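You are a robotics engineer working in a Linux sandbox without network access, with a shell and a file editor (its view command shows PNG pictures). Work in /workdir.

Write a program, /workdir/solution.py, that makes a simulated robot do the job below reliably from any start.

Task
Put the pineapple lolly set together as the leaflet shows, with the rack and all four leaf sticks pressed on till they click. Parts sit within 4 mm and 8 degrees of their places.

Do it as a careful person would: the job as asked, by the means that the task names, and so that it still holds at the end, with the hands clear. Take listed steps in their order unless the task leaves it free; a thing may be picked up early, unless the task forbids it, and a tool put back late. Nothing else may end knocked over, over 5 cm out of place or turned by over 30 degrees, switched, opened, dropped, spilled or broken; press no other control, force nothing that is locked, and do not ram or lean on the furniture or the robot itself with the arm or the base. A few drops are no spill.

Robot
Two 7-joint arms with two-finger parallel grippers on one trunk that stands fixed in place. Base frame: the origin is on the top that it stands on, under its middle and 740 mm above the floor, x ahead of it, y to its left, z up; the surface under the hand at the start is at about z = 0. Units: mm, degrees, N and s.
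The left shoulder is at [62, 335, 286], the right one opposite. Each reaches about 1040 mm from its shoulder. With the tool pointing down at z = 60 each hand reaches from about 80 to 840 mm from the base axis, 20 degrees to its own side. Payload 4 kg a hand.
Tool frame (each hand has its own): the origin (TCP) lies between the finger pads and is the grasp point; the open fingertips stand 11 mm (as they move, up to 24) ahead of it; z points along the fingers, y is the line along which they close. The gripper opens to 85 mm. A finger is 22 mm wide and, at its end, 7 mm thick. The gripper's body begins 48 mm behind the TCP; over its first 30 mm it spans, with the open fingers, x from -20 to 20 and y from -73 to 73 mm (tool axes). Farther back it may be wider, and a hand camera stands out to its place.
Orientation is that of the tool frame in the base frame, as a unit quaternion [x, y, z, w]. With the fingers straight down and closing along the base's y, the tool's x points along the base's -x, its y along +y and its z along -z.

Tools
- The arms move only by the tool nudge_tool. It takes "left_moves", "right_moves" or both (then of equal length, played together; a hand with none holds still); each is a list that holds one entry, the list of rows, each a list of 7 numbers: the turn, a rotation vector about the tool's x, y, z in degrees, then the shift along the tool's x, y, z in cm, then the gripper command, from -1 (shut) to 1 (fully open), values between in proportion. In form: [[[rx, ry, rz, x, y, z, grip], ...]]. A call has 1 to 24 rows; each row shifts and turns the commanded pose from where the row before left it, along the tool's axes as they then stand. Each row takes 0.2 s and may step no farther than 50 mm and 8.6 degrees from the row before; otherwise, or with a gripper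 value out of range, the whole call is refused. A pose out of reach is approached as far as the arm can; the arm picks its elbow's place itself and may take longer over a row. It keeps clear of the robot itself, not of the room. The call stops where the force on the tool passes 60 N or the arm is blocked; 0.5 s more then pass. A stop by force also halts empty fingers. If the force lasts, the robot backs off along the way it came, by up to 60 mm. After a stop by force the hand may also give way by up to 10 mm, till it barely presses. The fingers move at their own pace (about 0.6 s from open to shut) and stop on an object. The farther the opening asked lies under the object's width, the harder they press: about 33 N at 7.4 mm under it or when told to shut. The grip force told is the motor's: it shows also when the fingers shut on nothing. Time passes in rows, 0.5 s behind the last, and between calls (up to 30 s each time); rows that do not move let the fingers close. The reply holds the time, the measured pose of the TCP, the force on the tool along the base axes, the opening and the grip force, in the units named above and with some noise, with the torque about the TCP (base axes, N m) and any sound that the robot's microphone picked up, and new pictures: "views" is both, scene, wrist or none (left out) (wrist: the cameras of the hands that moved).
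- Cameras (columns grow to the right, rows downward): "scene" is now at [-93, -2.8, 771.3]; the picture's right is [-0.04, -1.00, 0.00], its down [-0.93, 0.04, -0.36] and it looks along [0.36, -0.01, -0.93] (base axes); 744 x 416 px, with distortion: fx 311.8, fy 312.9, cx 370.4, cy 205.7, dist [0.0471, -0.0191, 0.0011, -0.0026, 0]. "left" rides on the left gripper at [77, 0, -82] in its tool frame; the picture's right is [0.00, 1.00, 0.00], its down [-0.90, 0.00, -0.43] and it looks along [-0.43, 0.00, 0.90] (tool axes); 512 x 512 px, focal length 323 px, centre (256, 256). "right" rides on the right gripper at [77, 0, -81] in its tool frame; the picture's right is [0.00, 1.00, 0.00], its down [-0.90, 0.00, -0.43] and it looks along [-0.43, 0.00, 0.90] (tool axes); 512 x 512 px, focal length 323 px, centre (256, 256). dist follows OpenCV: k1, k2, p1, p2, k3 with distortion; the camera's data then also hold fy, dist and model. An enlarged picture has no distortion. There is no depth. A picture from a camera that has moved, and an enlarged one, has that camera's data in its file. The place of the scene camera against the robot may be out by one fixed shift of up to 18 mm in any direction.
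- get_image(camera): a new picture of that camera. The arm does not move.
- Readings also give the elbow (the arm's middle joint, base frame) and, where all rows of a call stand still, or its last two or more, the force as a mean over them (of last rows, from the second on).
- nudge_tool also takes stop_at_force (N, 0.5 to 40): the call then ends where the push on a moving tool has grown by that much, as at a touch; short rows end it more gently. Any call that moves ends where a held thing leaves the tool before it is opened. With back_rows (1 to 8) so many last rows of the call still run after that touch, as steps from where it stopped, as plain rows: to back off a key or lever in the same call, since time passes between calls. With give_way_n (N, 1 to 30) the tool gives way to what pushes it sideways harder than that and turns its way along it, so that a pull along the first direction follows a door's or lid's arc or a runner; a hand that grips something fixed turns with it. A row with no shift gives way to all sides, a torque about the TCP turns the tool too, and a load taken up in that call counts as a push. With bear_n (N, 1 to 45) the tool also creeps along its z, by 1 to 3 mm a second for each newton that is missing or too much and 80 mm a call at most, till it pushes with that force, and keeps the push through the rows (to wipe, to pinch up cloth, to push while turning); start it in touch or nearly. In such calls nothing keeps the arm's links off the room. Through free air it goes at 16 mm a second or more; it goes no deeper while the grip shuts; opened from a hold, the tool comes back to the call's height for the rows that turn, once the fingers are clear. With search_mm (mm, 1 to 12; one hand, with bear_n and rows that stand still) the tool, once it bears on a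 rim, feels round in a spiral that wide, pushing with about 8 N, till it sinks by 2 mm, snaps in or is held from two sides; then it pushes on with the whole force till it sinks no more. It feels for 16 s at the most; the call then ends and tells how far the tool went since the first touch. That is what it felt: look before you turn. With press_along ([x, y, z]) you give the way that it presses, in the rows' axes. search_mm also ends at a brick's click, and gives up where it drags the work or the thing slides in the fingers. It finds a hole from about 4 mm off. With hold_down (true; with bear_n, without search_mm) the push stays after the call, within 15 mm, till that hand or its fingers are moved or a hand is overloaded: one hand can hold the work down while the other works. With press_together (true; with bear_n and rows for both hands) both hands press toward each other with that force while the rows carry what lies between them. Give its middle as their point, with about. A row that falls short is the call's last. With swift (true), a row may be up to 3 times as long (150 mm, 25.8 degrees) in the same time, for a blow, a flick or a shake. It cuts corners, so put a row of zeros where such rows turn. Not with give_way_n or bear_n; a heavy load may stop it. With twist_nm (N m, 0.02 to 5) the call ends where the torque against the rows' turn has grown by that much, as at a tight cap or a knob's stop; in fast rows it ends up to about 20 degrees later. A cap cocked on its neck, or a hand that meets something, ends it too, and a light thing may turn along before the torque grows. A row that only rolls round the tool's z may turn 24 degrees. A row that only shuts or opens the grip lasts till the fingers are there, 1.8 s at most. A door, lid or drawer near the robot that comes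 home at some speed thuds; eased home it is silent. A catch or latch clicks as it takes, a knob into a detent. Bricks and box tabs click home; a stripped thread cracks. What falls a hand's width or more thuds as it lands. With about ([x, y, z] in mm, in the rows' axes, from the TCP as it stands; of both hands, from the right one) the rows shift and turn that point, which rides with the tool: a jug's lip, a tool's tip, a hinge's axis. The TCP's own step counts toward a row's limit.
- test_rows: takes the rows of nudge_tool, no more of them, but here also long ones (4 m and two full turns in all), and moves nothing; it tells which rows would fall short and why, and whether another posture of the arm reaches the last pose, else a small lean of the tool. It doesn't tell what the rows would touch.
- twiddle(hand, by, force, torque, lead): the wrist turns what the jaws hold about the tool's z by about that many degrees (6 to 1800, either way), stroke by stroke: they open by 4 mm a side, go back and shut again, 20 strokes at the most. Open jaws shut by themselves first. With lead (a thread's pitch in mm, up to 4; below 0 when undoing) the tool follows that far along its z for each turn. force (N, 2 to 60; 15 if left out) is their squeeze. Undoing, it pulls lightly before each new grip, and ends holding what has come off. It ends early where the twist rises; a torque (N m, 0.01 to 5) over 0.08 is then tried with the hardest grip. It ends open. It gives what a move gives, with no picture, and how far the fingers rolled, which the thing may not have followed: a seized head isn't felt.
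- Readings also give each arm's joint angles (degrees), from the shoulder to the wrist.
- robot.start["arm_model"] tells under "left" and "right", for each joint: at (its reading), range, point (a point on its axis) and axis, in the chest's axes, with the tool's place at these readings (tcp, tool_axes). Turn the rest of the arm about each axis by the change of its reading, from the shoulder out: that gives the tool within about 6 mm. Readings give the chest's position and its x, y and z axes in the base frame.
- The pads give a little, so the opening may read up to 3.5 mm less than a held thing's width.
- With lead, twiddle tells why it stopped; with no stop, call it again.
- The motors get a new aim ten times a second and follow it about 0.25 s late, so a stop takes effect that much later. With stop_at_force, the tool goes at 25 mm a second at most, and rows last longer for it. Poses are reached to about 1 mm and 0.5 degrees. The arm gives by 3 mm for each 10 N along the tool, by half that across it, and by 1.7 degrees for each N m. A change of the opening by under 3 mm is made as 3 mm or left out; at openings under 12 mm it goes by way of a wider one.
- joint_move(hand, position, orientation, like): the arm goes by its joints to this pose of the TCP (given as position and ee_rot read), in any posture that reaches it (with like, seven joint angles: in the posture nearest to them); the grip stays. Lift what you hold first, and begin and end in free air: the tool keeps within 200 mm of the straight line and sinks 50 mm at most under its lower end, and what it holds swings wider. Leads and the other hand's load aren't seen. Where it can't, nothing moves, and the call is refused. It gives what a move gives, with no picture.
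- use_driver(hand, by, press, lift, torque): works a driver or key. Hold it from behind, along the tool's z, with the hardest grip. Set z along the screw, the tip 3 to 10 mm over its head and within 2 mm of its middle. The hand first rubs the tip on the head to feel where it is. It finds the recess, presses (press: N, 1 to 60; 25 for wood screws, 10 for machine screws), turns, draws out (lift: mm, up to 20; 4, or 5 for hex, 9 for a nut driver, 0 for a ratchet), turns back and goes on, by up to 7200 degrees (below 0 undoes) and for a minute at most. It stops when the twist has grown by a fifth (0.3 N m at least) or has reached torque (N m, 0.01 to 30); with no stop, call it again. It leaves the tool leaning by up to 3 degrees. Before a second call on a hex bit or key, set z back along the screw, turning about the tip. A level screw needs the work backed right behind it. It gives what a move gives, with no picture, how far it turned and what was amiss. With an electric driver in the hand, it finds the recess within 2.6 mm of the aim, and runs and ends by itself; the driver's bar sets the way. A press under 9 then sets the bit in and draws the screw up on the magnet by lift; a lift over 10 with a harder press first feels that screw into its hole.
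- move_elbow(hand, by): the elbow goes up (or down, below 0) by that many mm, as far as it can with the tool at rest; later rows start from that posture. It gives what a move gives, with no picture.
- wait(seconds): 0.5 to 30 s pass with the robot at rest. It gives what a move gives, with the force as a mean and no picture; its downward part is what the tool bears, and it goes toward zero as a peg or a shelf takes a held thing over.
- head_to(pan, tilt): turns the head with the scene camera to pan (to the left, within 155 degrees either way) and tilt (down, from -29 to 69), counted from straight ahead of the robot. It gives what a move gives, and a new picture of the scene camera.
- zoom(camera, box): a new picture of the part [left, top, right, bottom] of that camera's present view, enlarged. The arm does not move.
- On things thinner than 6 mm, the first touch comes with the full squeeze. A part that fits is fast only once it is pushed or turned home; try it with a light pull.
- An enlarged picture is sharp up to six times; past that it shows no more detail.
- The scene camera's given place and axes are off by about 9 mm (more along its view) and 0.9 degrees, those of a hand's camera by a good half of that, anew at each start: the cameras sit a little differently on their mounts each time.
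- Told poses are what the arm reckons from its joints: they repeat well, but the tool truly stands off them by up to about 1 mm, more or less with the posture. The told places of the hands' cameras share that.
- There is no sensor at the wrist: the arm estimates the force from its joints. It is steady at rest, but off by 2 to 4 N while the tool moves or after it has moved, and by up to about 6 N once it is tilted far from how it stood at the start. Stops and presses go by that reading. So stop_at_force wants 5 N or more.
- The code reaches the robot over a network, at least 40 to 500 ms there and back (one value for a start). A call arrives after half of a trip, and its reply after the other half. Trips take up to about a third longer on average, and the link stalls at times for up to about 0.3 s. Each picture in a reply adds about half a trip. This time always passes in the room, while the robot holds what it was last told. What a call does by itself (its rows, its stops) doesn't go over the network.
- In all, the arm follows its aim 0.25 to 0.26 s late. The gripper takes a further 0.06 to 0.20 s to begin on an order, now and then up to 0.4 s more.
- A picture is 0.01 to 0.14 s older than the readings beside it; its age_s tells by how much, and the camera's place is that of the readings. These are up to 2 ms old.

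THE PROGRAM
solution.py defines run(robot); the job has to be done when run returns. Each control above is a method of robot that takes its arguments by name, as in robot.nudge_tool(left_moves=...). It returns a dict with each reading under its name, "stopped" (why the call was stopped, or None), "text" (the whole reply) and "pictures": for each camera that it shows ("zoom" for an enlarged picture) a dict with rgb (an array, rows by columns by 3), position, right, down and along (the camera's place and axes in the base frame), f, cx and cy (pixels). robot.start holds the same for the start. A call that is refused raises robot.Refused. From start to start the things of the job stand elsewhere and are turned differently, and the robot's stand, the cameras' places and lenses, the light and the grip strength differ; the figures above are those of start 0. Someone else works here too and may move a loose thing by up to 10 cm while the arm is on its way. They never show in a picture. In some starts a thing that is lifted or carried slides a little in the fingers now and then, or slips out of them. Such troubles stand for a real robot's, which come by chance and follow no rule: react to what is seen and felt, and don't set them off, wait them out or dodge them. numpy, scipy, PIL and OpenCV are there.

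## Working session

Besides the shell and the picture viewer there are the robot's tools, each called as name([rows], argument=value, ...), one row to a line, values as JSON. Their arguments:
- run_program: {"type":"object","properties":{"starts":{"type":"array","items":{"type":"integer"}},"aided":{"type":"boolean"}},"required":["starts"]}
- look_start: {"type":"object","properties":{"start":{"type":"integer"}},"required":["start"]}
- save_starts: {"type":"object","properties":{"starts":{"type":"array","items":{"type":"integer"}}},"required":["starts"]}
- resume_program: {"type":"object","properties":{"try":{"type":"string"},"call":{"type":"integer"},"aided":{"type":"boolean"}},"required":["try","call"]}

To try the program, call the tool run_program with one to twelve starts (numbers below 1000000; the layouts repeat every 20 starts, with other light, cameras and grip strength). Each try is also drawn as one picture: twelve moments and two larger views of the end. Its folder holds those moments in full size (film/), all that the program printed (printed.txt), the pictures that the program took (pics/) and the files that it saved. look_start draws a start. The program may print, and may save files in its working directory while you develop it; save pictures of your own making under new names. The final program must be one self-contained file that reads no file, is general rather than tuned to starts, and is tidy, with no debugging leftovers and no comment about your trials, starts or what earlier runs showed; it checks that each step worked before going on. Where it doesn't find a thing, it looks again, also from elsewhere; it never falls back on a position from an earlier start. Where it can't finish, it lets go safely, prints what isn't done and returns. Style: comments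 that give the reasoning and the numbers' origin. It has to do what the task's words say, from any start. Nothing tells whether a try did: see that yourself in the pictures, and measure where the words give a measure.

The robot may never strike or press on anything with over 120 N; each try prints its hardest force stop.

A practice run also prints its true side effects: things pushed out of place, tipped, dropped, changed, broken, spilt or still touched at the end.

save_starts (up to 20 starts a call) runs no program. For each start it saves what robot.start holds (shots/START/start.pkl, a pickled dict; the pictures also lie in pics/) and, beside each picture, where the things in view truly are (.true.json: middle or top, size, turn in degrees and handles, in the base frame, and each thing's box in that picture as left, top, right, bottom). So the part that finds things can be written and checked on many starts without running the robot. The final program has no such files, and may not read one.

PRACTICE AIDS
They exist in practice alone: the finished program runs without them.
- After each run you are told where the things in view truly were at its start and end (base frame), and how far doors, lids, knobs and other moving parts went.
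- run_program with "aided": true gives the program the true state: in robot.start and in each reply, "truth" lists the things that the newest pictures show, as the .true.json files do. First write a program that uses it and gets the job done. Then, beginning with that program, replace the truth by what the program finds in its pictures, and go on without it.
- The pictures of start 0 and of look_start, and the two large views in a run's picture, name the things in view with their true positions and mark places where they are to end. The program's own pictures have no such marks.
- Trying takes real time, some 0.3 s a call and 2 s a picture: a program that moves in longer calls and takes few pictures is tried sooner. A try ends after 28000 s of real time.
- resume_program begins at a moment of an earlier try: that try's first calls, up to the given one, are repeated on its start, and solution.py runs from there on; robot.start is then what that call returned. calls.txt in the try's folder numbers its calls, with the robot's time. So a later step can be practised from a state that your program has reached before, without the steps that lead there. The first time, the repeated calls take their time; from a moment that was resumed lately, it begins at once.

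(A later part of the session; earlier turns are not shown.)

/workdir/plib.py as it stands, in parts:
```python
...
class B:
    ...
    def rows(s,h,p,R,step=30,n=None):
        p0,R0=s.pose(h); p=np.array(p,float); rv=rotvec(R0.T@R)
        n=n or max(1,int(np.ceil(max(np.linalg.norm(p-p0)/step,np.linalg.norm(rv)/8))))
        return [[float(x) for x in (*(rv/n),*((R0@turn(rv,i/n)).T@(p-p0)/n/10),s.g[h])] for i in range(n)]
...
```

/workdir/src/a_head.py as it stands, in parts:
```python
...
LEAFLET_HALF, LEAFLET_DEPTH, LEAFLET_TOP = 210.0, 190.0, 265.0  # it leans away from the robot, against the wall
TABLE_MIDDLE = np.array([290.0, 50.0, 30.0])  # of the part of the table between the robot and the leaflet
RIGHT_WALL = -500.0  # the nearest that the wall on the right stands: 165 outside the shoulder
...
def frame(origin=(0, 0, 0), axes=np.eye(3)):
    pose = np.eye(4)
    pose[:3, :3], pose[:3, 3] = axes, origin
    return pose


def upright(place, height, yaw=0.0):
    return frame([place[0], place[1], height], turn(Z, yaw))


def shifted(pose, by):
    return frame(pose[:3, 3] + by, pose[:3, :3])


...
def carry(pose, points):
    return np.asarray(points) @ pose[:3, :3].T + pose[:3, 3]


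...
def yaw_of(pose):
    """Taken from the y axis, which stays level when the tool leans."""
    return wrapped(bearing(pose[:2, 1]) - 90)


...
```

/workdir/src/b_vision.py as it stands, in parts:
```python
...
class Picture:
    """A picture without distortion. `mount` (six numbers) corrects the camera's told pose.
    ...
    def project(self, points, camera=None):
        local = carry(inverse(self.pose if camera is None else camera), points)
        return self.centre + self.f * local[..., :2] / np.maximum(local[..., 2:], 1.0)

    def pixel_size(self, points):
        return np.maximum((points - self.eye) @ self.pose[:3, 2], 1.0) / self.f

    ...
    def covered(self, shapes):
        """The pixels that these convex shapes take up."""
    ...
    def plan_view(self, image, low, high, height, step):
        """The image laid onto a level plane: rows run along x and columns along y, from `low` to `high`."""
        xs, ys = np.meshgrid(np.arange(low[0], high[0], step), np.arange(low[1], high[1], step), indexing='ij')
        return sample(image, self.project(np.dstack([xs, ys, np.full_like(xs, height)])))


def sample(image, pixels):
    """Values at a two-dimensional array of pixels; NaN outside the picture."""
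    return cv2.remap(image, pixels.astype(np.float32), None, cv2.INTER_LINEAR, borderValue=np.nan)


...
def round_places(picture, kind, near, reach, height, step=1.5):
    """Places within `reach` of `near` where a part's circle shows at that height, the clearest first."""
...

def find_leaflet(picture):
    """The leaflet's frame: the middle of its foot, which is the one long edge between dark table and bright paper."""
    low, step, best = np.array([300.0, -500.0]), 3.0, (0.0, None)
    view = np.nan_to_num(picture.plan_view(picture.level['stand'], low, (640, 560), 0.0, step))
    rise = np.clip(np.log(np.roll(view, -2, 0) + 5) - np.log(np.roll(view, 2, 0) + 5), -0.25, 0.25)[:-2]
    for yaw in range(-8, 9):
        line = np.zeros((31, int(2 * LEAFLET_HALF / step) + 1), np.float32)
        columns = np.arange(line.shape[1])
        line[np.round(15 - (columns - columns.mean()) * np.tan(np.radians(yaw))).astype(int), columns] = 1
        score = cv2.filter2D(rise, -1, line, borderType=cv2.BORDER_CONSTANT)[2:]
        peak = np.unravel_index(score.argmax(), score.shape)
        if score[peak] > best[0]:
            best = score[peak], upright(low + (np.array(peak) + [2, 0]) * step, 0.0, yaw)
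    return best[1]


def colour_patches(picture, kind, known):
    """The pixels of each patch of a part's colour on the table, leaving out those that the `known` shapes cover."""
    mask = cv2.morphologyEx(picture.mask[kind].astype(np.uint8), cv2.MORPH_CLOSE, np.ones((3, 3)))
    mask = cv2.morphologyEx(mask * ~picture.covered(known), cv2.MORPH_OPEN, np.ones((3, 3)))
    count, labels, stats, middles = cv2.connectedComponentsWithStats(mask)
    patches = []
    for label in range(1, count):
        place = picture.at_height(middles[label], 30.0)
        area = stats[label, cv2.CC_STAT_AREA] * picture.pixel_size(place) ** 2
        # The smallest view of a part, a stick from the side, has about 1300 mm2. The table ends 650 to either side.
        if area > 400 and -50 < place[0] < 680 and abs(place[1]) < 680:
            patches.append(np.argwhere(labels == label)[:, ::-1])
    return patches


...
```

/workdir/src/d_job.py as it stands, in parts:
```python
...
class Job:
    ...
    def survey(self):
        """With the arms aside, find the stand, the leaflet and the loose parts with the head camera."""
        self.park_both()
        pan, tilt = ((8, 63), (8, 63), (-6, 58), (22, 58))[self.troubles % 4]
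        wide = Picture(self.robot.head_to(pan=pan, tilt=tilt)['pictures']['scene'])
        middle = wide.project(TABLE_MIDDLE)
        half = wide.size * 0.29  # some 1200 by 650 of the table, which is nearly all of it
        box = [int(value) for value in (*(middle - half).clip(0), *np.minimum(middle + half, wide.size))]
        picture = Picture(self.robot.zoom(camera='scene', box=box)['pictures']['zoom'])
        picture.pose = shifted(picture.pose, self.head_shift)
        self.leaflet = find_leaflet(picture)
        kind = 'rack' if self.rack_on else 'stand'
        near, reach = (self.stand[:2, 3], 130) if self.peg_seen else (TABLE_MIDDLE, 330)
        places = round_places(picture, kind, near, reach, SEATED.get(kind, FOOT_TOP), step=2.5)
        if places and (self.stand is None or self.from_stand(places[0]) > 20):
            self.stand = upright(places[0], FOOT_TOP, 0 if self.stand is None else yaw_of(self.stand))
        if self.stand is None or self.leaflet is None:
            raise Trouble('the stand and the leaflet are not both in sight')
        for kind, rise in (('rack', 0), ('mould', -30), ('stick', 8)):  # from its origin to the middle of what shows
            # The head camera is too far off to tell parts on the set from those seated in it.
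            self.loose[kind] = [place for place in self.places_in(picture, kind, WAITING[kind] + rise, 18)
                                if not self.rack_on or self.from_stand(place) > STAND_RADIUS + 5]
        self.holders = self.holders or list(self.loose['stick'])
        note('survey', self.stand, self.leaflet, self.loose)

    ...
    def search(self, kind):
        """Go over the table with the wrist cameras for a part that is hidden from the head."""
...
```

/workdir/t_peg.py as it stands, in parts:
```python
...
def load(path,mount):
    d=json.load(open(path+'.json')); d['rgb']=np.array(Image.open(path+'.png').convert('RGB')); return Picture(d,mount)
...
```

```bash
cd /workdir && cat > t_leaf.py <<'E'
"""all first survey pictures, with the true leaflet"""
import glob,json,os,re,pickle,cv2,numpy as np
G={'note':lambda *a:None}
exec(open('src/a_head.py').read()+open('src/b_vision.py').read(),G); globals().update({k:v for k,v in G.items() if not k.startswith('__')})
np.set_printoptions(precision=1,suppress=True,linewidth=200)
def truth(s):
    T={}
    for f in glob.glob(f'shots/{s%20}/pics/000_*.true.json')+[f for k in range(1000+s%20,1136,20) for f in glob.glob(f'shots/{k}/pics/000_*.true.json')]:
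        for t in json.load(open(f))['things']: T.setdefault(t['name'],t)
    return T
def surveys(all_=False):
    seen=set()
    for d in sorted(glob.glob('runs/0[1-9]*')):
        m=re.search(r'start(\d+)$',d)
        if not m: continue
        s=int(m.group(1))
        for f in sorted(glob.glob(d+'/pics/*_zoom.png')):
            data=json.load(open(f[:-4]+'.json'))
            if data['position'][2]<700: continue
            if s in seen and not all_: break
            seen.add(s)
            data['rgb']=cv2.imread(f)[:,:,::-1]
            yield s,f,data
def true_leaflet(T):
    L=T['leaflet']; return upright(L['centre'],0,L['yaw']+90)@frame([-95,0,0])
if __name__=='__main__':
    tiles=[];rows=[];acc=0
    for s,f,data in surveys():
        p=Picture(data); T=truth(s)
        pl=round_places(p,'rack',np.array(T['lolly rack']['centre']),70,9,1.5)
        if not pl: print('no rack',f); continue
        sh=np.array(T['lolly rack']['centre'][:2])-pl[0]
        L=shifted(find_leaflet(p),np.append(sh,0)); TL=true_leaflet(T)
        e=(L-TL)[:2,3]; rows.append((*sh,*e,yaw_of(L)-yaw_of(TL)))
        if np.linalg.norm(e)>20 or np.linalg.norm(sh)>32: print(f,sh,e,yaw_of(L)-yaw_of(TL))
        p.pose=shifted(p.pose,np.append(sh,0))
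        v,u=np.meshgrid(np.arange(340,-30,-2.),np.arange(240,-240,-2.),indexing='ij'); k=np.hypot(190,265)
        px=p.project(carry(TL,np.dstack([v*190/k,u,v*265/k])))
        tiles.append((s,np.nan_to_num(sample(data['rgb'].astype(np.float32),px)),np.dstack([sample(p.mask[k],px) for k in('mould','stick','rack')])))
    R=np.array(rows); print(len(R)); print(np.percentile(R,[0,5,50,95,100],axis=0))
    by={}
    for s,a,b in tiles: by.setdefault(s%20,a)
    im=np.vstack([np.hstack([by[r*5+c] for c in range(5)]) for r in range(4)])
    mean=np.nan_to_num(np.nanmean([t[2] for t in tiles],axis=0))
    bottom=np.hstack([cv2.resize(np.mean([t[1] for t in tiles],axis=0),None,fx=2.5,fy=2.5),cv2.resize(mean*255,None,fx=2.5,fy=2.5)])
    cv2.imwrite('tmp/leaf.jpg',np.vstack([im,bottom])[:,:,::-1])
    for i,k in enumerate(('mould','stick','rack')):
        n,lab,st,mid=cv2.connectedComponentsWithStats((cv2.GaussianBlur(mean[...,i],(0,0),3)>0.2).astype(np.uint8))
        for j in range(1,n): print(k,'u',round(240-2*mid[j][0]),'v',round(340-2*mid[j][1]),'size',2*st[j,2:4],'peak',mean[...,i][lab==j].max().round(2))
E
python3 t_leaf.py 2>&1 | tail -50
```

```text
/workdir/t_leaf.py:44: RuntimeWarning: Mean of empty slice
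  mean=np.nan_to_num(np.nanmean([t[2] for t in tiles],axis=0))
[ WARN:0@9.956] global loadsave.cpp:1063 imwrite_ Unsupported depth image for selected encoder is fallbacked to CV_8U.
runs/028_start102/pics/008_zoom.png [  4.  -18.5] [ 2.9 30.8] 0.0
runs/043_start310200/pics/008_zoom.png [31. -2.] [222.  444.3] 1.0
runs/043_start452342/pics/010_zoom.png [ 8.5 -8. ] [ 1.4 23.3] -1.0
104
[[-29.  -20.   -7.5 -19.2  -2. ]
 [-17.  -16.8  -3.   -8.9  -2. ]
 [  4.   -2.    2.5   1.    0. ]
 [ 25.   17.3  10.3  15.    2. ]
 [ 31.   25.  222.  444.3   2. ]]
mould u -85 v 255 size [16 20] peak 0.63
mould u -189 v 256 size [16 18] peak 0.46
mould u -61 v 211 size [62 52] peak 0.87
mould u -143 v 204 size [74 58] peak 0.92
mould u -50 v 64 size [82 66] peak 0.89
stick u 119 v 126 size [6 6] peak 0.63
stick u 17 v 126 size [4 2] peak 0.49
stick u -49 v 86 size [86 60] peak 0.94
stick u 145 v 83 size [48 32] peak 0.95
stick u 62 v 80 size [58 38] peak 0.97
stick u -151 v 64 size [76 72] peak 0.97
stick u -187 v -17 size [90 30] peak 0.68
rack u 17 v 254 size [16 14] peak 0.56
rack u 53 v 207 size [98 56] peak 0.97
rack u -46 v 181 size [70 38] peak 0.67
rack u -181 v 181 size [24 20] peak 0.58
rack u -135 v 179 size [24 20] peak 0.59
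rack u -143 v 63 size [142  98] peak 0.97
rack u -30 v 54 size [48 36] peak 0.93
rack u 27 v 44 size [18 14] peak 0.78
rack u 68 v 42 size [18 14] peak 0.79
rack u 132 v 39 size [10  8] peak 0.77
rack u 167 v 37 size [8 8] peak 0.77
```

View /workdir/tmp/leaf.jpg

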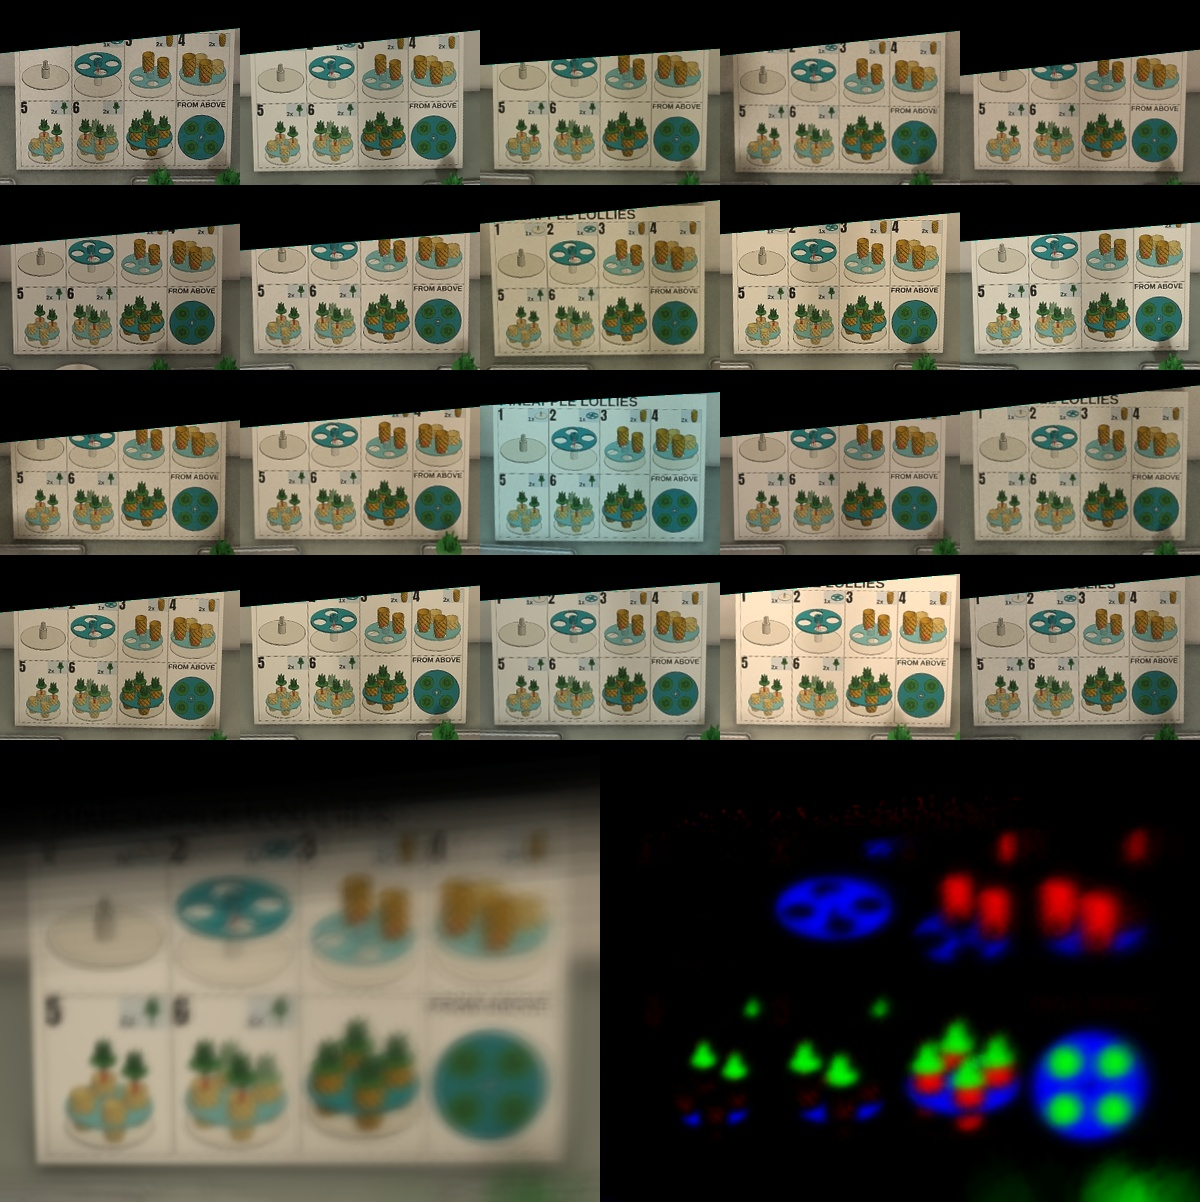

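```bash
cd /workdir && python3 - <<'E'
p='src/b_vision.py'; s=open(p).read()
old=s[s.index('def find_leaflet('):s.index('def colour_patches(')]
new='''def find_leaflet(picture):
    """The leaflet's frame, at the middle of its foot; or None.

    Its drawings tell where it is. The edge from dark table to bright paper then gives the foot and its turn; on its
    own that edge is too much like the table's far one.
    """
    low, high, step, match = np.array([280, -450]), np.array([660, 550]), 4, 0.0
    for kind, *place, height in DRAWINGS:
        near = cv2.GaussianBlur(picture.mask[kind], (0, 0), 18 / picture.pixel_size(TABLE_MIDDLE))  # half a drawing
        # The root makes many drawings that match count for more than one large patch.
        match += np.sqrt(np.nan_to_num(picture.plan_view(near, low + place, high + place, height, step)))
    note('leaflet', match / len(DRAWINGS), low)
    if match.max() < 0.3 * len(DRAWINGS):
        return None
    x, y = low + step * np.array(np.unravel_index(match.argmax(), match.shape))
    bright, foot = np.log(picture.level['stand'] + 5), np.linspace(-LEAFLET_HALF, LEAFLET_HALF, 140)[:, None] * Y

    def contrast(pose):
        paper, table = sample(bright, picture.project(carry(pose, [foot + 4 * X, foot - 4 * X])))
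        return np.nansum(np.clip(paper - table, -0.25, 0.25))

    return max((upright((x + shift, y), 0.0, yaw) for shift in range(-16, 17, 2) for yaw in range(-8, 9)), key=contrast)


'''
open(p,'w').write(s.replace(old,new))
p='src/a_head.py'; s=open(p).read()
old="TABLE_MIDDLE = np"
new="""# The middles of its large patches of colour, from the middle of its foot: steps 2 to 4, then the lower row.
DRAWINGS = (('rack', 121, 53, 168), ('mould', 123, -61, 171), ('mould', 120, -144, 167), ('stick', 48, 145, 67),
            ('stick', 47, 62, 65), ('stick', 51, -49, 71), ('mould', 36, -48, 50), ('rack', 37, -152, 52))
TABLE_MIDDLE = np"""
open(p,'w').write(s.replace(old,new))
E
cat > t_leaf2.py <<'E'
import t_leaf; from t_leaf import *
M={}
def note(tag,*a):
    if tag=='leaflet': M['m'],M['low']=a
G['note']=note
rows=[]
for s,f,data in surveys(True):
    p=Picture(data); T=truth(s)
    if not f.split('/')[-1][:3]<'020':
        key=s
        if key not in M: continue
        sh=M[key]
        if s==310200: continue
    else:
        pl=round_places(p,'rack',np.array(T['lolly rack']['centre']),70,9,1.5)
        if not pl or f.endswith('019_zoom.png'): continue
        sh=M[s]=np.array(T['lolly rack']['centre'][:2])-pl[0]
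    L=find_leaflet(p); TL=true_leaflet(T); m=M['m']
    if L is None: print('none',f,m.max()); continue
    pk=np.array(np.unravel_index(m.argmax(),m.shape)); raw=M['low']+4*pk+sh-TL[:2,3]
    e=(L-TL)[:2,3]+sh
    far=m.copy(); far[max(pk[0]-15,0):pk[0]+15,max(pk[1]-15,0):pk[1]+15]=0
    # the same with the leaflet painted out: what the parts alone would score
    q=Picture(data); q.pose=shifted(q.pose,np.append(sh,0))
    hide=q.covered([carry(TL,[[a*190,b*230,a*265] for a in(0,1) for b in(-1,1)])])
    for k in q.mask: q.mask[k]=q.mask[k]*~hide
    find_leaflet(q)
    rows.append((*raw,*e,yaw_of(L)-yaw_of(TL),100*m.max(),100*far.max(),100*M['m'].max()))
    if abs(e).max()>14 or m.max()<0.38: print(f,sh,np.array(rows[-1]))
R=np.array(rows); print(len(R),'raw x,y; final x,y; yaw; peak; second; without'); print(np.percentile(R,[0,5,50,95,100],axis=0))
E
python3 t_leaf2.py 2>&1 | tail -40
```

```text
runs/019_start22/pics/006_zoom.png [-8. -2.] [-0.1  8.3  3.9  8.3  1.  32.9 23.5 19.3]
runs/021_start46/pics/008_zoom.png [  1. -17.] [-32.   -0.3 -28.   -0.3   3.   43.   32.9  19.2]
runs/021_start46/pics/042_zoom.png [  1. -17.] [-32.   -0.3 -28.   -0.3   3.   42.9  33.1  19.3]
runs/028_start100/pics/010_zoom.png [-11.   -3.5] [ -1.  -22.2  -3.  -22.2  -1.   61.1  36.8  19.1]
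runs/028_start102/pics/008_zoom.png [  4.  -18.5] [ 7.9 -0.2  5.9 -0.2  1.  33.5 22.9 19.5]
runs/028_start105/pics/007_zoom.png [-6.5 -3.5] [ 6.5  0.5  6.5  0.5  0.  33.8 25.1 19.1]
runs/028_start106/pics/007_zoom.png [-5.  -6.5] [ 6.   2.2  6.   2.2  1.  32.9 20.8 19.3]
runs/028_start106/pics/148_zoom.png [-5.  -6.5] [ 6.   2.2  6.   2.2  1.  32.8 25.2 23.2]
runs/034_start913405/pics/007_zoom.png [ 16. -11.] [-31.    5.  -41.    5.    2.   34.4  25.7  18.8]
runs/034_start913405/pics/049_zoom.png [ 16. -11.] [-31.    5.  -41.    5.    2.   33.9  26.1  18.8]
298 raw x,y; final x,y; yaw; peak; second; without
[[-32.  -22.2 -41.  -22.2  -2.   32.8  20.8  10.2]
 [-11.   -9.1  -5.   -9.1  -1.   52.3  31.7  17.2]
 [  0.5   0.    2.    0.    0.   59.   34.3  18.8]
 [  9.5   6.2   6.    6.2   1.   60.8  36.3  20.8]
 [ 16.4  11.2  10.4  11.2   3.   61.4  37.9  28.3]]
```

```bash
cd /workdir && python3 - <<'E'
p='src/a_head.py'; s=open(p).read()
old=s[s.index("# The middles of its large patches"):s.index("TABLE_MIDDLE = np")]
new="""# The middles of the large patches of colour in its lower row of drawings, from the middle of its foot.
DRAWINGS = (('stick', 48, 145, 67), ('stick', 47, 62, 65), ('stick', 51, -49, 71), ('mould', 36, -48, 50),
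            ('rack', 31, -48, 43), ('rack', 37, -152, 52), ('stick', 37, -152, 52))
"""
open(p,'w').write(s.replace(old,new))
E
sed -i 's/abs(e).max()>14 or m.max()<0.38/abs(e).max()>14 or m.max()<0.42 or M["m"].max()>0.33/' t_leaf2.py; python3 t_leaf2.py 2>&1 | tail -20
```

```text
runs/027_start15/pics/316_zoom.png [11.5  4. ] [-7.5  7.  -1.5  7.  -1.  52.8 33.3 33.5]
runs/027_start4/pics/298_zoom.png [  1. -11.] [-3.   1.3  1.   1.3  0.  52.3 33.4 33.6]
runs/028_start100/pics/010_zoom.png [-11.   -3.5] [ -5.  -18.2  -3.  -18.2  -1.   54.7  36.6  21.8]
298 raw x,y; final x,y; yaw; peak; second; without
[[-11.  -18.2  -7.  -18.2  -2.   50.3  31.9  11.3]
 [ -7.   -7.2  -5.   -7.2  -1.   51.   32.4  20.5]
 [  1.    0.5   2.    0.5   0.   52.9  34.1  21.6]
 [  8.    6.7   6.    6.7   1.   54.6  36.4  31. ]
 [ 12.4  11.2  11.   11.2   2.   55.4  37.3  33.6]]
```

```bash
cd /workdir && python3 - <<'E'
p='src/b_vision.py'; s=open(p).read()
s=s.replace("    if match.max() < 0.3 * len(DRAWINGS):\n","    if match.max() < 0.42 * len(DRAWINGS):  # the leaflet gives over 0.5 each, and the parts on the table under 0.35\n")
open(p,'w').write(s)
p='src/d_job.py'; s=open(p).read()
s=s.replace("        self.leaflet = find_leaflet(picture)\n","""        if (leaflet := find_leaflet(picture)) is not None:
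            self.leaflet = leaflet
""")
open(p,'w').write(s)
E
python3 build.py; grep -l "leant\|blocked" runs/0[2-4]*/moves.txt; grep -h "leant\|blocked" runs/0[2-4]*/moves.txt | sed 's/ q\[.* w/ w/' | cut -c1-200; for d in runs/024* runs/028* runs/033* runs/034* runs/043*; do echo -n "$(basename $d):$(grep -c head_to $d/calls.txt) "; done | tr ' ' '\n' | grep -v ":1$" | tr '\n' ' '
```

```text
runs/044_start310200/moves.txt
  .8 r t27.2 [591.2, -146.0, 207.0] y-15 was blocked (forearm on something outside); the commanded po
#8 trouble the right arm was stopped (right hand): the arm was blocked (forearm on something outside); the commanded pose is now the measured one 
024_start63:2 024_start64:2 028_start101:2 028_start103:2 028_start104:2 028_start106:2 028_start108:2 028_start110:2 033_start117:2 034_start139971:2 034_start660248:9 034_start913405:2 043_start310200:2 043_start452342:2 043_start904469:2 
```

run_program(starts=[310200,139971,913405,452342,904469,365008], aided=true)

```text
start 310200: the program ran to its end; ended at 374 s after 208 calls; force stops 0; side effects: none; picture: runs/045_start310200/film.png
truly, at the start (base frame, mm): lolly stand middle [277.0, -1.0, 35.0], turned -91.0 degrees; lolly mould middle [180.0, 255.0, 40.0], turned -90.0 degrees; lolly mould middle [179.0, 165.0, 40.0], turned -90.0 degrees; lolly mould middle [179.0, -170.0, 40.0], turned -91.0 degrees; lolly mould middle [178.0, -260.0, 40.0], turned -91.0 degrees; lolly rack middle [312.0, 209.0, 16.0], turned -75.0 degrees; leaf stick middle [359.0, -157.0, 56.0], turned -91.0 degrees; leaf stick middle [357.0, -277.0, 56.0], turned -91.0 degrees; leaf stick middle [281.0, -156.0, 56.0], turned -91.0 degrees; leaf stick middle [279.0, -276.0, 56.0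], turned -91.0 degrees; leaflet middle [525.0, -105.0, 133.0], turned -91.0 degrees; baking tray middle [268.0, -216.0, 29.0], turned -91.0 degrees
truly, at the end (base frame, mm): lolly stand middle [276.0, -1.0, 35.0], turned -91.0 degrees; lolly mould middle [243.0, 34.0, 45.0], turned -116.0 degrees; lolly mould middle [309.0, 31.0, 45.0], turned -71.0 degrees; lolly mould middle [243.0, -32.0, 45.0], turned -72.0 degrees; lolly mould middle [308.0, -34.0, 45.0], turned -103.0 degrees; lolly rack middle [276.0, -1.0, 56.0], turned -91.0 degrees; leaf stick middle [309.0, 31.0, 73.0], turned -65.0 degrees; leaf stick middle [308.0, -34.0, 73.0], turned -51.0 degrees; leaf stick middle [243.0, 34.0, 73.0], turned -52.0 degrees; leaf stick middle [243.0, -32.0, 73.0], turned -1.0 degrees; baking tray middle [268.0, -216.0, 29.0], turned -91.0 degrees; baking tray middle [270.0, 209.0, 6.0], turned -90.0 degrees; leaflet middle [525.0, -105.0, 133.0], turned -91.0 degrees
#207 done True [stick stick stick stick]
real 198 s cpu 6

start 139971: the program ran to its end; ended at 352 s after 208 calls; force stops 0; side effects: none; picture: runs/045_start139971/film.png
truly, at the start (base frame, mm): lolly stand middle [222.0, 26.0, 35.0], turned -97.0 degrees; lolly mould middle [223.0, 292.0, 40.0], turned -88.0 degrees; lolly mould middle [226.0, 202.0, 40.0], turned -88.0 degrees; lolly mould middle [233.0, -140.0, 40.0], turned -90.0 degrees; lolly mould middle [233.0, -230.0, 40.0], turned -90.0 degrees; lolly rack middle [357.0, 251.0, 16.0], turned -73.0 degrees; leaf stick middle [413.0, -125.0, 56.0], turned -90.0 degrees; leaf stick middle [413.0, -245.0, 56.0], turned -90.0 degrees; leaf stick middle [335.0, -125.0, 56.0], turned -90.0 degrees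; leaf stick middle [335.0, -245.0, 56.0], turned -90.0 degrees; leaflet middle [573.0, 35.0, 133.0], turned -90.0 degrees; baking tray middle [323.0, -185.0, 29.0], turned -90.0 degrees; baking tray middle [315.0, 250.0, 6.0], turned -88.0 degrees
truly, at the end (base frame, mm): lolly stand middle [221.0, 25.0, 35.0], turned -97.0 degrees; lolly mould middle [192.0, 61.0, 45.0], turned -122.0 degrees; lolly mould middle [258.0, 53.0, 45.0], turned -90.0 degrees; lolly mould middle [184.0, -5.0, 45.0], turned -69.0 degrees; lolly mould middle [250.0, -11.0, 45.0], turned -91.0 degrees; lolly rack middle [221.0, 25.0, 56.0], turned -97.0 degrees; leaf stick middle [258.0, 53.0, 73.0], turned -57.0 degrees; leaf stick middle [250.0, -11.0, 73.0], turned -45.0 degrees; leaf stick middle [192.0, 61.0, 73.0], turned -100.0 degrees; leaf stick middle [184.0, -5.0, 73.0], turned -7.0 degrees; baking tray middle [322.0, -186.0, 29.0], turned -90.0 degrees; baking tray middle [315.0, 250.0, 6.0], turned -88.0 degrees
#207 done True [stick stick stick stick]
real 184 s cpu 5

start 913405: the program ran to its end; ended at 464 s after 224 calls; force stops 0; side effects: none; picture: runs/045_start913405/film.png
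truly, at the start (base frame, mm): lolly stand middle [392.0, 125.0, 35.0], turned -174.0 degrees; lolly mould middle [233.0, 400.0, 40.0], turned -90.0 degrees; lolly mould middle [233.0, 310.0, 40.0], turned -90.0 degrees; lolly mould middle [224.0, -54.0, 40.0], turned -88.0 degrees; lolly mould middle [227.0, -144.0, 40.0], turned -88.0 degrees; lolly rack middle [365.0, 355.0, 16.0], turned -75.0 degrees; leaf stick middle [403.0, -34.0, 56.0], turned -88.0 degrees; leaf stick middle [407.0, -153.0, 56.0], turned -88.0 degrees; leaf stick middle [325.0, -36.0, 56.0], turned -88.0 degrees; leaf stick middle [329.0, -156.0, 56.0], turned -88.0 degrees; leaflet middle [590.0, 46.0, 133.0], turned -90.0 degrees; baking tray middle [323.0, 355.0, 6.0], turned -90.0 degrees; baking tray middle [315.0, -96.0, 29.0], turned -88.0 degrees
truly, at the end (base frame, mm): lolly stand middle [390.0, 124.0, 35.0], turned -173.0 degrees; lolly mould middle [418.0, 160.0, 45.0], turned -136.0 degrees; lolly mould middle [354.0, 152.0, 45.0], turned -121.0 degrees; lolly mould middle [426.0, 96.0, 45.0], turned -130.0 degrees; lolly mould middle [362.0, 88.0, 45.0], turned -57.0 degrees; lolly rack middle [390.0, 124.0, 56.0], turned -83.0 degrees; leaf stick middle [418.0, 160.0, 73.0], turned -74.0 degrees; leaf stick middle [426.0, 96.0, 73.0], turned -68.0 degrees; leaf stick middle [354.0, 152.0, 73.0], turned -78.0 degrees; leaf stick middle [362.0, 88.0, 73.0], turned -66.0 degrees; baking tray middle [323.0, 355.0, 6.0], turned -90.0 degrees; baking tray middle [315.0, -95.0, 29.0], turned -88.0 degrees
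#113 trouble the mould is no longer where it was seen
#223 done True [stick stick stick stick]
real 231 s cpu 6

start 452342: the program ran to its end; ended at 440 s after 208 calls; force stops 0; side effects: none; picture: runs/045_start452342/film.png
truly, at the start (base frame, mm): lolly stand middle [255.0, 34.0, 35.0], turned -20.0 degrees; lolly mould middle [233.0, 300.0, 40.0], turned -90.0 degrees; lolly mould middle [233.0, 210.0, 40.0], turned -90.0 degrees; lolly mould middle [224.0, -159.0, 40.0], turned -87.0 degrees; lolly mould middle [228.0, -249.0, 40.0], turned -87.0 degrees; lolly rack middle [365.0, 255.0, 16.0], turned -75.0 degrees; leaf stick middle [404.0, -136.0, 56.0], turned -87.0 degrees; leaf stick middle [409.0, -256.0, 56.0], turned -87.0 degrees; leaf stick middle [326.0, -139.0, 56.0], turned -87.0 degrees; leaf stick middle [331.0, -259.0, 56.0], turned -87.0 degrees; leaflet middle [579.0, 27.0, 133.0], turned -88.0 degrees; baking tray middle [316.0, -200.0, 29.0], turned -87.0 degrees; baking tray middle [323.0, 255.0, 6.0], turned -90.0 degrees
truly, at the end (base frame, mm): lolly stand middle [254.0, 34.0, 35.0], turned -20.0 degrees; lolly mould middle [235.0, 75.0, 45.0], turned -135.0 degrees; lolly mould middle [296.0, 52.0, 45.0], turned -106.0 degrees; lolly mould middle [211.0, 15.0, 45.0], turned -68.0 degrees; lolly mould middle [274.0, -9.0, 45.0], turned -101.0 degrees; lolly rack middle [254.0, 34.0, 56.0], turned -110.0 degrees; leaf stick middle [235.0, 75.0, 73.0], turned -51.0 degrees; leaf stick middle [211.0, 15.0, 73.0], turned -18.0 degrees; leaf stick middle [296.0, 52.0, 73.0], turned -63.0 degrees; leaf stick middle [274.0, -9.0, 73.0], turned -30.0 degrees; baking tray middle [316.0, -198.0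, 29.0], turned -87.0 degrees; baking tray middle [323.0, 255.0, 6.0], turned -90.0 degrees
#207 done True [stick stick stick stick]
real 217 s cpu 5

start 904469: the program ran to its end; ended at 403 s after 208 calls; force stops 0; side effects: none; picture: runs/045_start904469/film.png
truly, at the start (base frame, mm): lolly stand middle [274.0, 7.0, 35.0], turned -94.0 degrees; lolly mould middle [178.0, 267.0, 40.0], turned -92.0 degrees; lolly mould middle [174.0, 177.0, 40.0], turned -92.0 degrees; lolly mould middle [180.0, -177.0, 40.0], turned -90.0 degrees; lolly mould middle [179.0, -267.0, 40.0], turned -90.0 degrees; lolly rack middle [308.0, 217.0, 16.0], turned -77.0 degrees; leaf stick middle [360.0, -163.0, 56.0], turned -90.0 degrees; leaf stick middle [359.0, -283.0, 56.0], turned -90.0 degrees; leaf stick middle [282.0, -163.0, 56.0], turned -90.0 degrees; leaf stick middle [281.0, -283.0, 56.0], turned -90.0 degrees; leaflet middle [536.0, -10.0, 133.0], turned -89.0 degrees; baking tray middle [270.0, -222.0, 29.0], turned -90.0 degrees; baking tray middle [266.0, 218.0, 6.0], turned -92.0 degrees
truly, at the end (base frame, mm): lolly stand middle [273.0, 6.0, 35.0], turned -94.0 degrees; lolly mould middle [243.0, 41.0, 45.0], turned -121.0 degrees; lolly mould middle [308.0, 36.0, 45.0], turned -73.0 degrees; lolly mould middle [238.0, -25.0, 45.0], turned -67.0 degrees; lolly mould middle [303.0, -28.0, 45.0], turned -98.0 degrees; lolly rack middle [273.0, 6.0, 56.0], turned -94.0 degrees; leaf stick middle [243.0, 41.0, 73.0], turned -57.0 degrees; leaf stick middle [238.0, -25.0, 73.0], turned -40.0 degrees; leaf stick middle [308.0, 36.0, 73.0], turned -58.0 degrees; leaf stick middle [303.0, -28.0, 73.0], turned -8.0 degrees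; baking tray middle [270.0, -223.0, 29.0], turned -91.0 degrees; baking tray middle [266.0, 218.0, 6.0], turned -92.0 degrees; leaflet middle [536.0, -10.0, 133.0], turned -89.0 degrees
#207 done True [stick stick stick stick]
real 210 s cpu 6

start 365008: the program ran to its end; ended at 366 s after 212 calls; force stops 0; side effects: none; picture: runs/045_start365008/film.png
truly, at the start (base frame, mm): lolly stand middle [305.0, -10.0, 35.0], turned -79.0 degrees; lolly mould middle [182.0, 252.0, 40.0], turned -90.0 degrees; lolly mould middle [181.0, 162.0, 40.0], turned -90.0 degrees; lolly mould middle [178.0, -216.0, 40.0], turned -93.0 degrees; lolly mould middle [174.0, -306.0, 40.0], turned -93.0 degrees; lolly rack middle [314.0, 207.0, 16.0], turned -75.0 degrees; leaf stick middle [359.0, -211.0, 56.0], turned -93.0 degrees; leaf stick middle [353.0, -330.0, 56.0], turned -93.0 degrees; leaf stick middle [281.0, -207.0, 56.0], turned -93.0 degrees; leaf stick middle [275.0, -326.0, 56.0], turned -93.0 degrees; leaflet middle [531.0, -65.0, 133.0], turned -90.0 degrees; baking tray middle [266.0, -266.0, 29.0], turned -93.0 degrees
truly, at the end (base frame, mm): lolly stand middle [306.0, -10.0, 35.0], turned -79.0 degrees; lolly mould middle [333.0, 27.0, 45.0], turned -77.0 degrees; lolly mould middle [267.0, 16.0, 45.0], turned -92.0 degrees; lolly mould middle [344.0, -37.0, 45.0], turned -90.0 degrees; lolly mould middle [280.0, -48.0, 45.0], turned 39.0 degrees; lolly rack middle [306.0, -10.0, 56.0], turned -79.0 degrees; leaf stick middle [267.0, 16.0, 73.0], turned -57.0 degrees; leaf stick middle [280.0, -48.0, 73.0], turned -25.0 degrees; leaf stick middle [333.0, 27.0, 73.0], turned -37.0 degrees; leaf stick middle [344.0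, -37.0, 73.0], turned -2.0 degrees; baking tray middle [266.0, -266.0, 29.0], turned -93.0 degrees; baking tray middle [272.0, 207.0, 6.0], turned -90.0 degrees; leaflet middle [531.0, -65.0, 133.0], turned -90.0 degrees
#211 done True [stick stick stick stick]
real 209 s cpu 7
```

```bash
cd /workdir && python3 - <<'E'
import glob,subprocess
out=[]
for d in ('043_start452342','043_start904469','034_start139971'):
    L=open(f'runs/{d}/calls.txt').read().split('\n')
    i=[k for k,l in enumerate(L) if 'head_to' in l][1]
    print(d,' | '.join(L[i-22:i+3]))
    fs=sorted(f for f in glob.glob(f'runs/{d}/pics/*.png'))
    sc=[k for k,f in enumerate(fs) if f.endswith('_scene.png')]
    k=sc[2]
    out+=[fs[sc[1]+1],fs[k-2],fs[k-1],fs[k+1]]
print(out)
import cv2,numpy as np
ims=[cv2.imread(f) for f in out]; ims=[cv2.resize(i,(int(i.shape[1]*280/i.shape[0]),280),interpolation=cv2.INTER_AREA) for i in ims]
rows=[np.hstack(ims[i:i+4]) for i in(0,4,8)]; w=max(r.shape[1] for r in rows)
cv2.imwrite('tmp/m4.jpg',np.vstack([np.pad(r,((0,0),(0,w-r.shape[1]),(0,0))) for r in rows]))
E
```

```text
043_start452342 95 197.7 s nudge_tool | 96 201.4 s joint_move | 97 204.0 s joint_move | 98 204.5 s get_image | 99 206.1 s nudge_tool | 100 209.0 s nudge_tool | 101 209.5 s get_image | 102 211.9 s nudge_tool | 103 213.9 s nudge_tool | 104 216.1 s nudge_tool | 105 218.7 s nudge_tool | 106 219.2 s get_image | 107 221.0 s nudge_tool | 108 223.2 s nudge_tool | 109 223.7 s get_image | 110 228.8 s nudge_tool | 111 230.1 s nudge_tool | 112 231.3 s nudge_tool | 113 233.1 s nudge_tool | 114 235.7 s joint_move | 115 238.7 s joint_move | 116 240.1 s joint_move | 117 241.7 s head_to | 118 242.7 s zoom | 119 244.5 s nudge_tool
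043_start904469 47 87.3 s nudge_tool | 48 89.0 s joint_move | 49 89.3 s get_image | 50 93.6 s joint_move | 51 94.0 s get_image | 52 98.7 s joint_move | 53 99.0 s get_image | 54 107.1 s joint_move | 55 107.5 s get_image | 56 109.0 s nudge_tool | 57 111.3 s joint_move | 58 113.6 s joint_move | 59 116.0 s joint_move | 60 116.4 s get_image | 61 118.3 s nudge_tool | 62 121.0 s nudge_tool | 63 121.3 s get_image | 64 122.6 s nudge_tool | 65 123.6 s nudge_tool | 66 125.3 s nudge_tool | 67 127.6 s joint_move | 68 128.8 s joint_move | 69 130.2 s head_to | 70 130.7 s zoom | 71 132.3 s nudge_tool
034_start139971 46 75.0 s nudge_tool | 47 76.4 s joint_move | 48 76.5 s get_image | 49 80.6 s joint_move | 50 80.7 s get_image | 51 85.1 s joint_move | 52 85.3 s get_image | 53 93.0 s joint_move | 54 93.2 s get_image | 55 94.2 s nudge_tool | 56 96.4 s joint_move | 57 98.5 s joint_move | 58 100.4 s joint_move | 59 100.5 s get_image | 60 101.9 s nudge_tool | 61 104.4 s nudge_tool | 62 104.5 s get_image | 63 105.4 s nudge_tool | 64 106.3 s nudge_tool | 65 107.7 s nudge_tool | 66 110.0 s joint_move | 67 110.8 s joint_move | 68 111.9 s head_to | 69 112.2 s zoom | 70 113.6 s nudge_tool
['runs/043_start452342/pics/010_zoom.png', 'runs/043_start452342/pics/134_right.png', 'runs/043_start452342/pics/137_right.png', 'runs/043_start452342/pics/147_zoom.png', 'runs/043_start904469/pics/008_zoom.png', 'runs/043_start904469/pics/077_left.png', 'runs/043_start904469/pics/081_left.png', 'runs/043_start904469/pics/089_zoom.png', 'runs/034_start139971/pics/007_zoom.png', 'runs/034_start139971/pics/074_left.png', 'runs/034_start139971/pics/078_left.png', 'runs/034_start139971/pics/086_zoom.png']
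```

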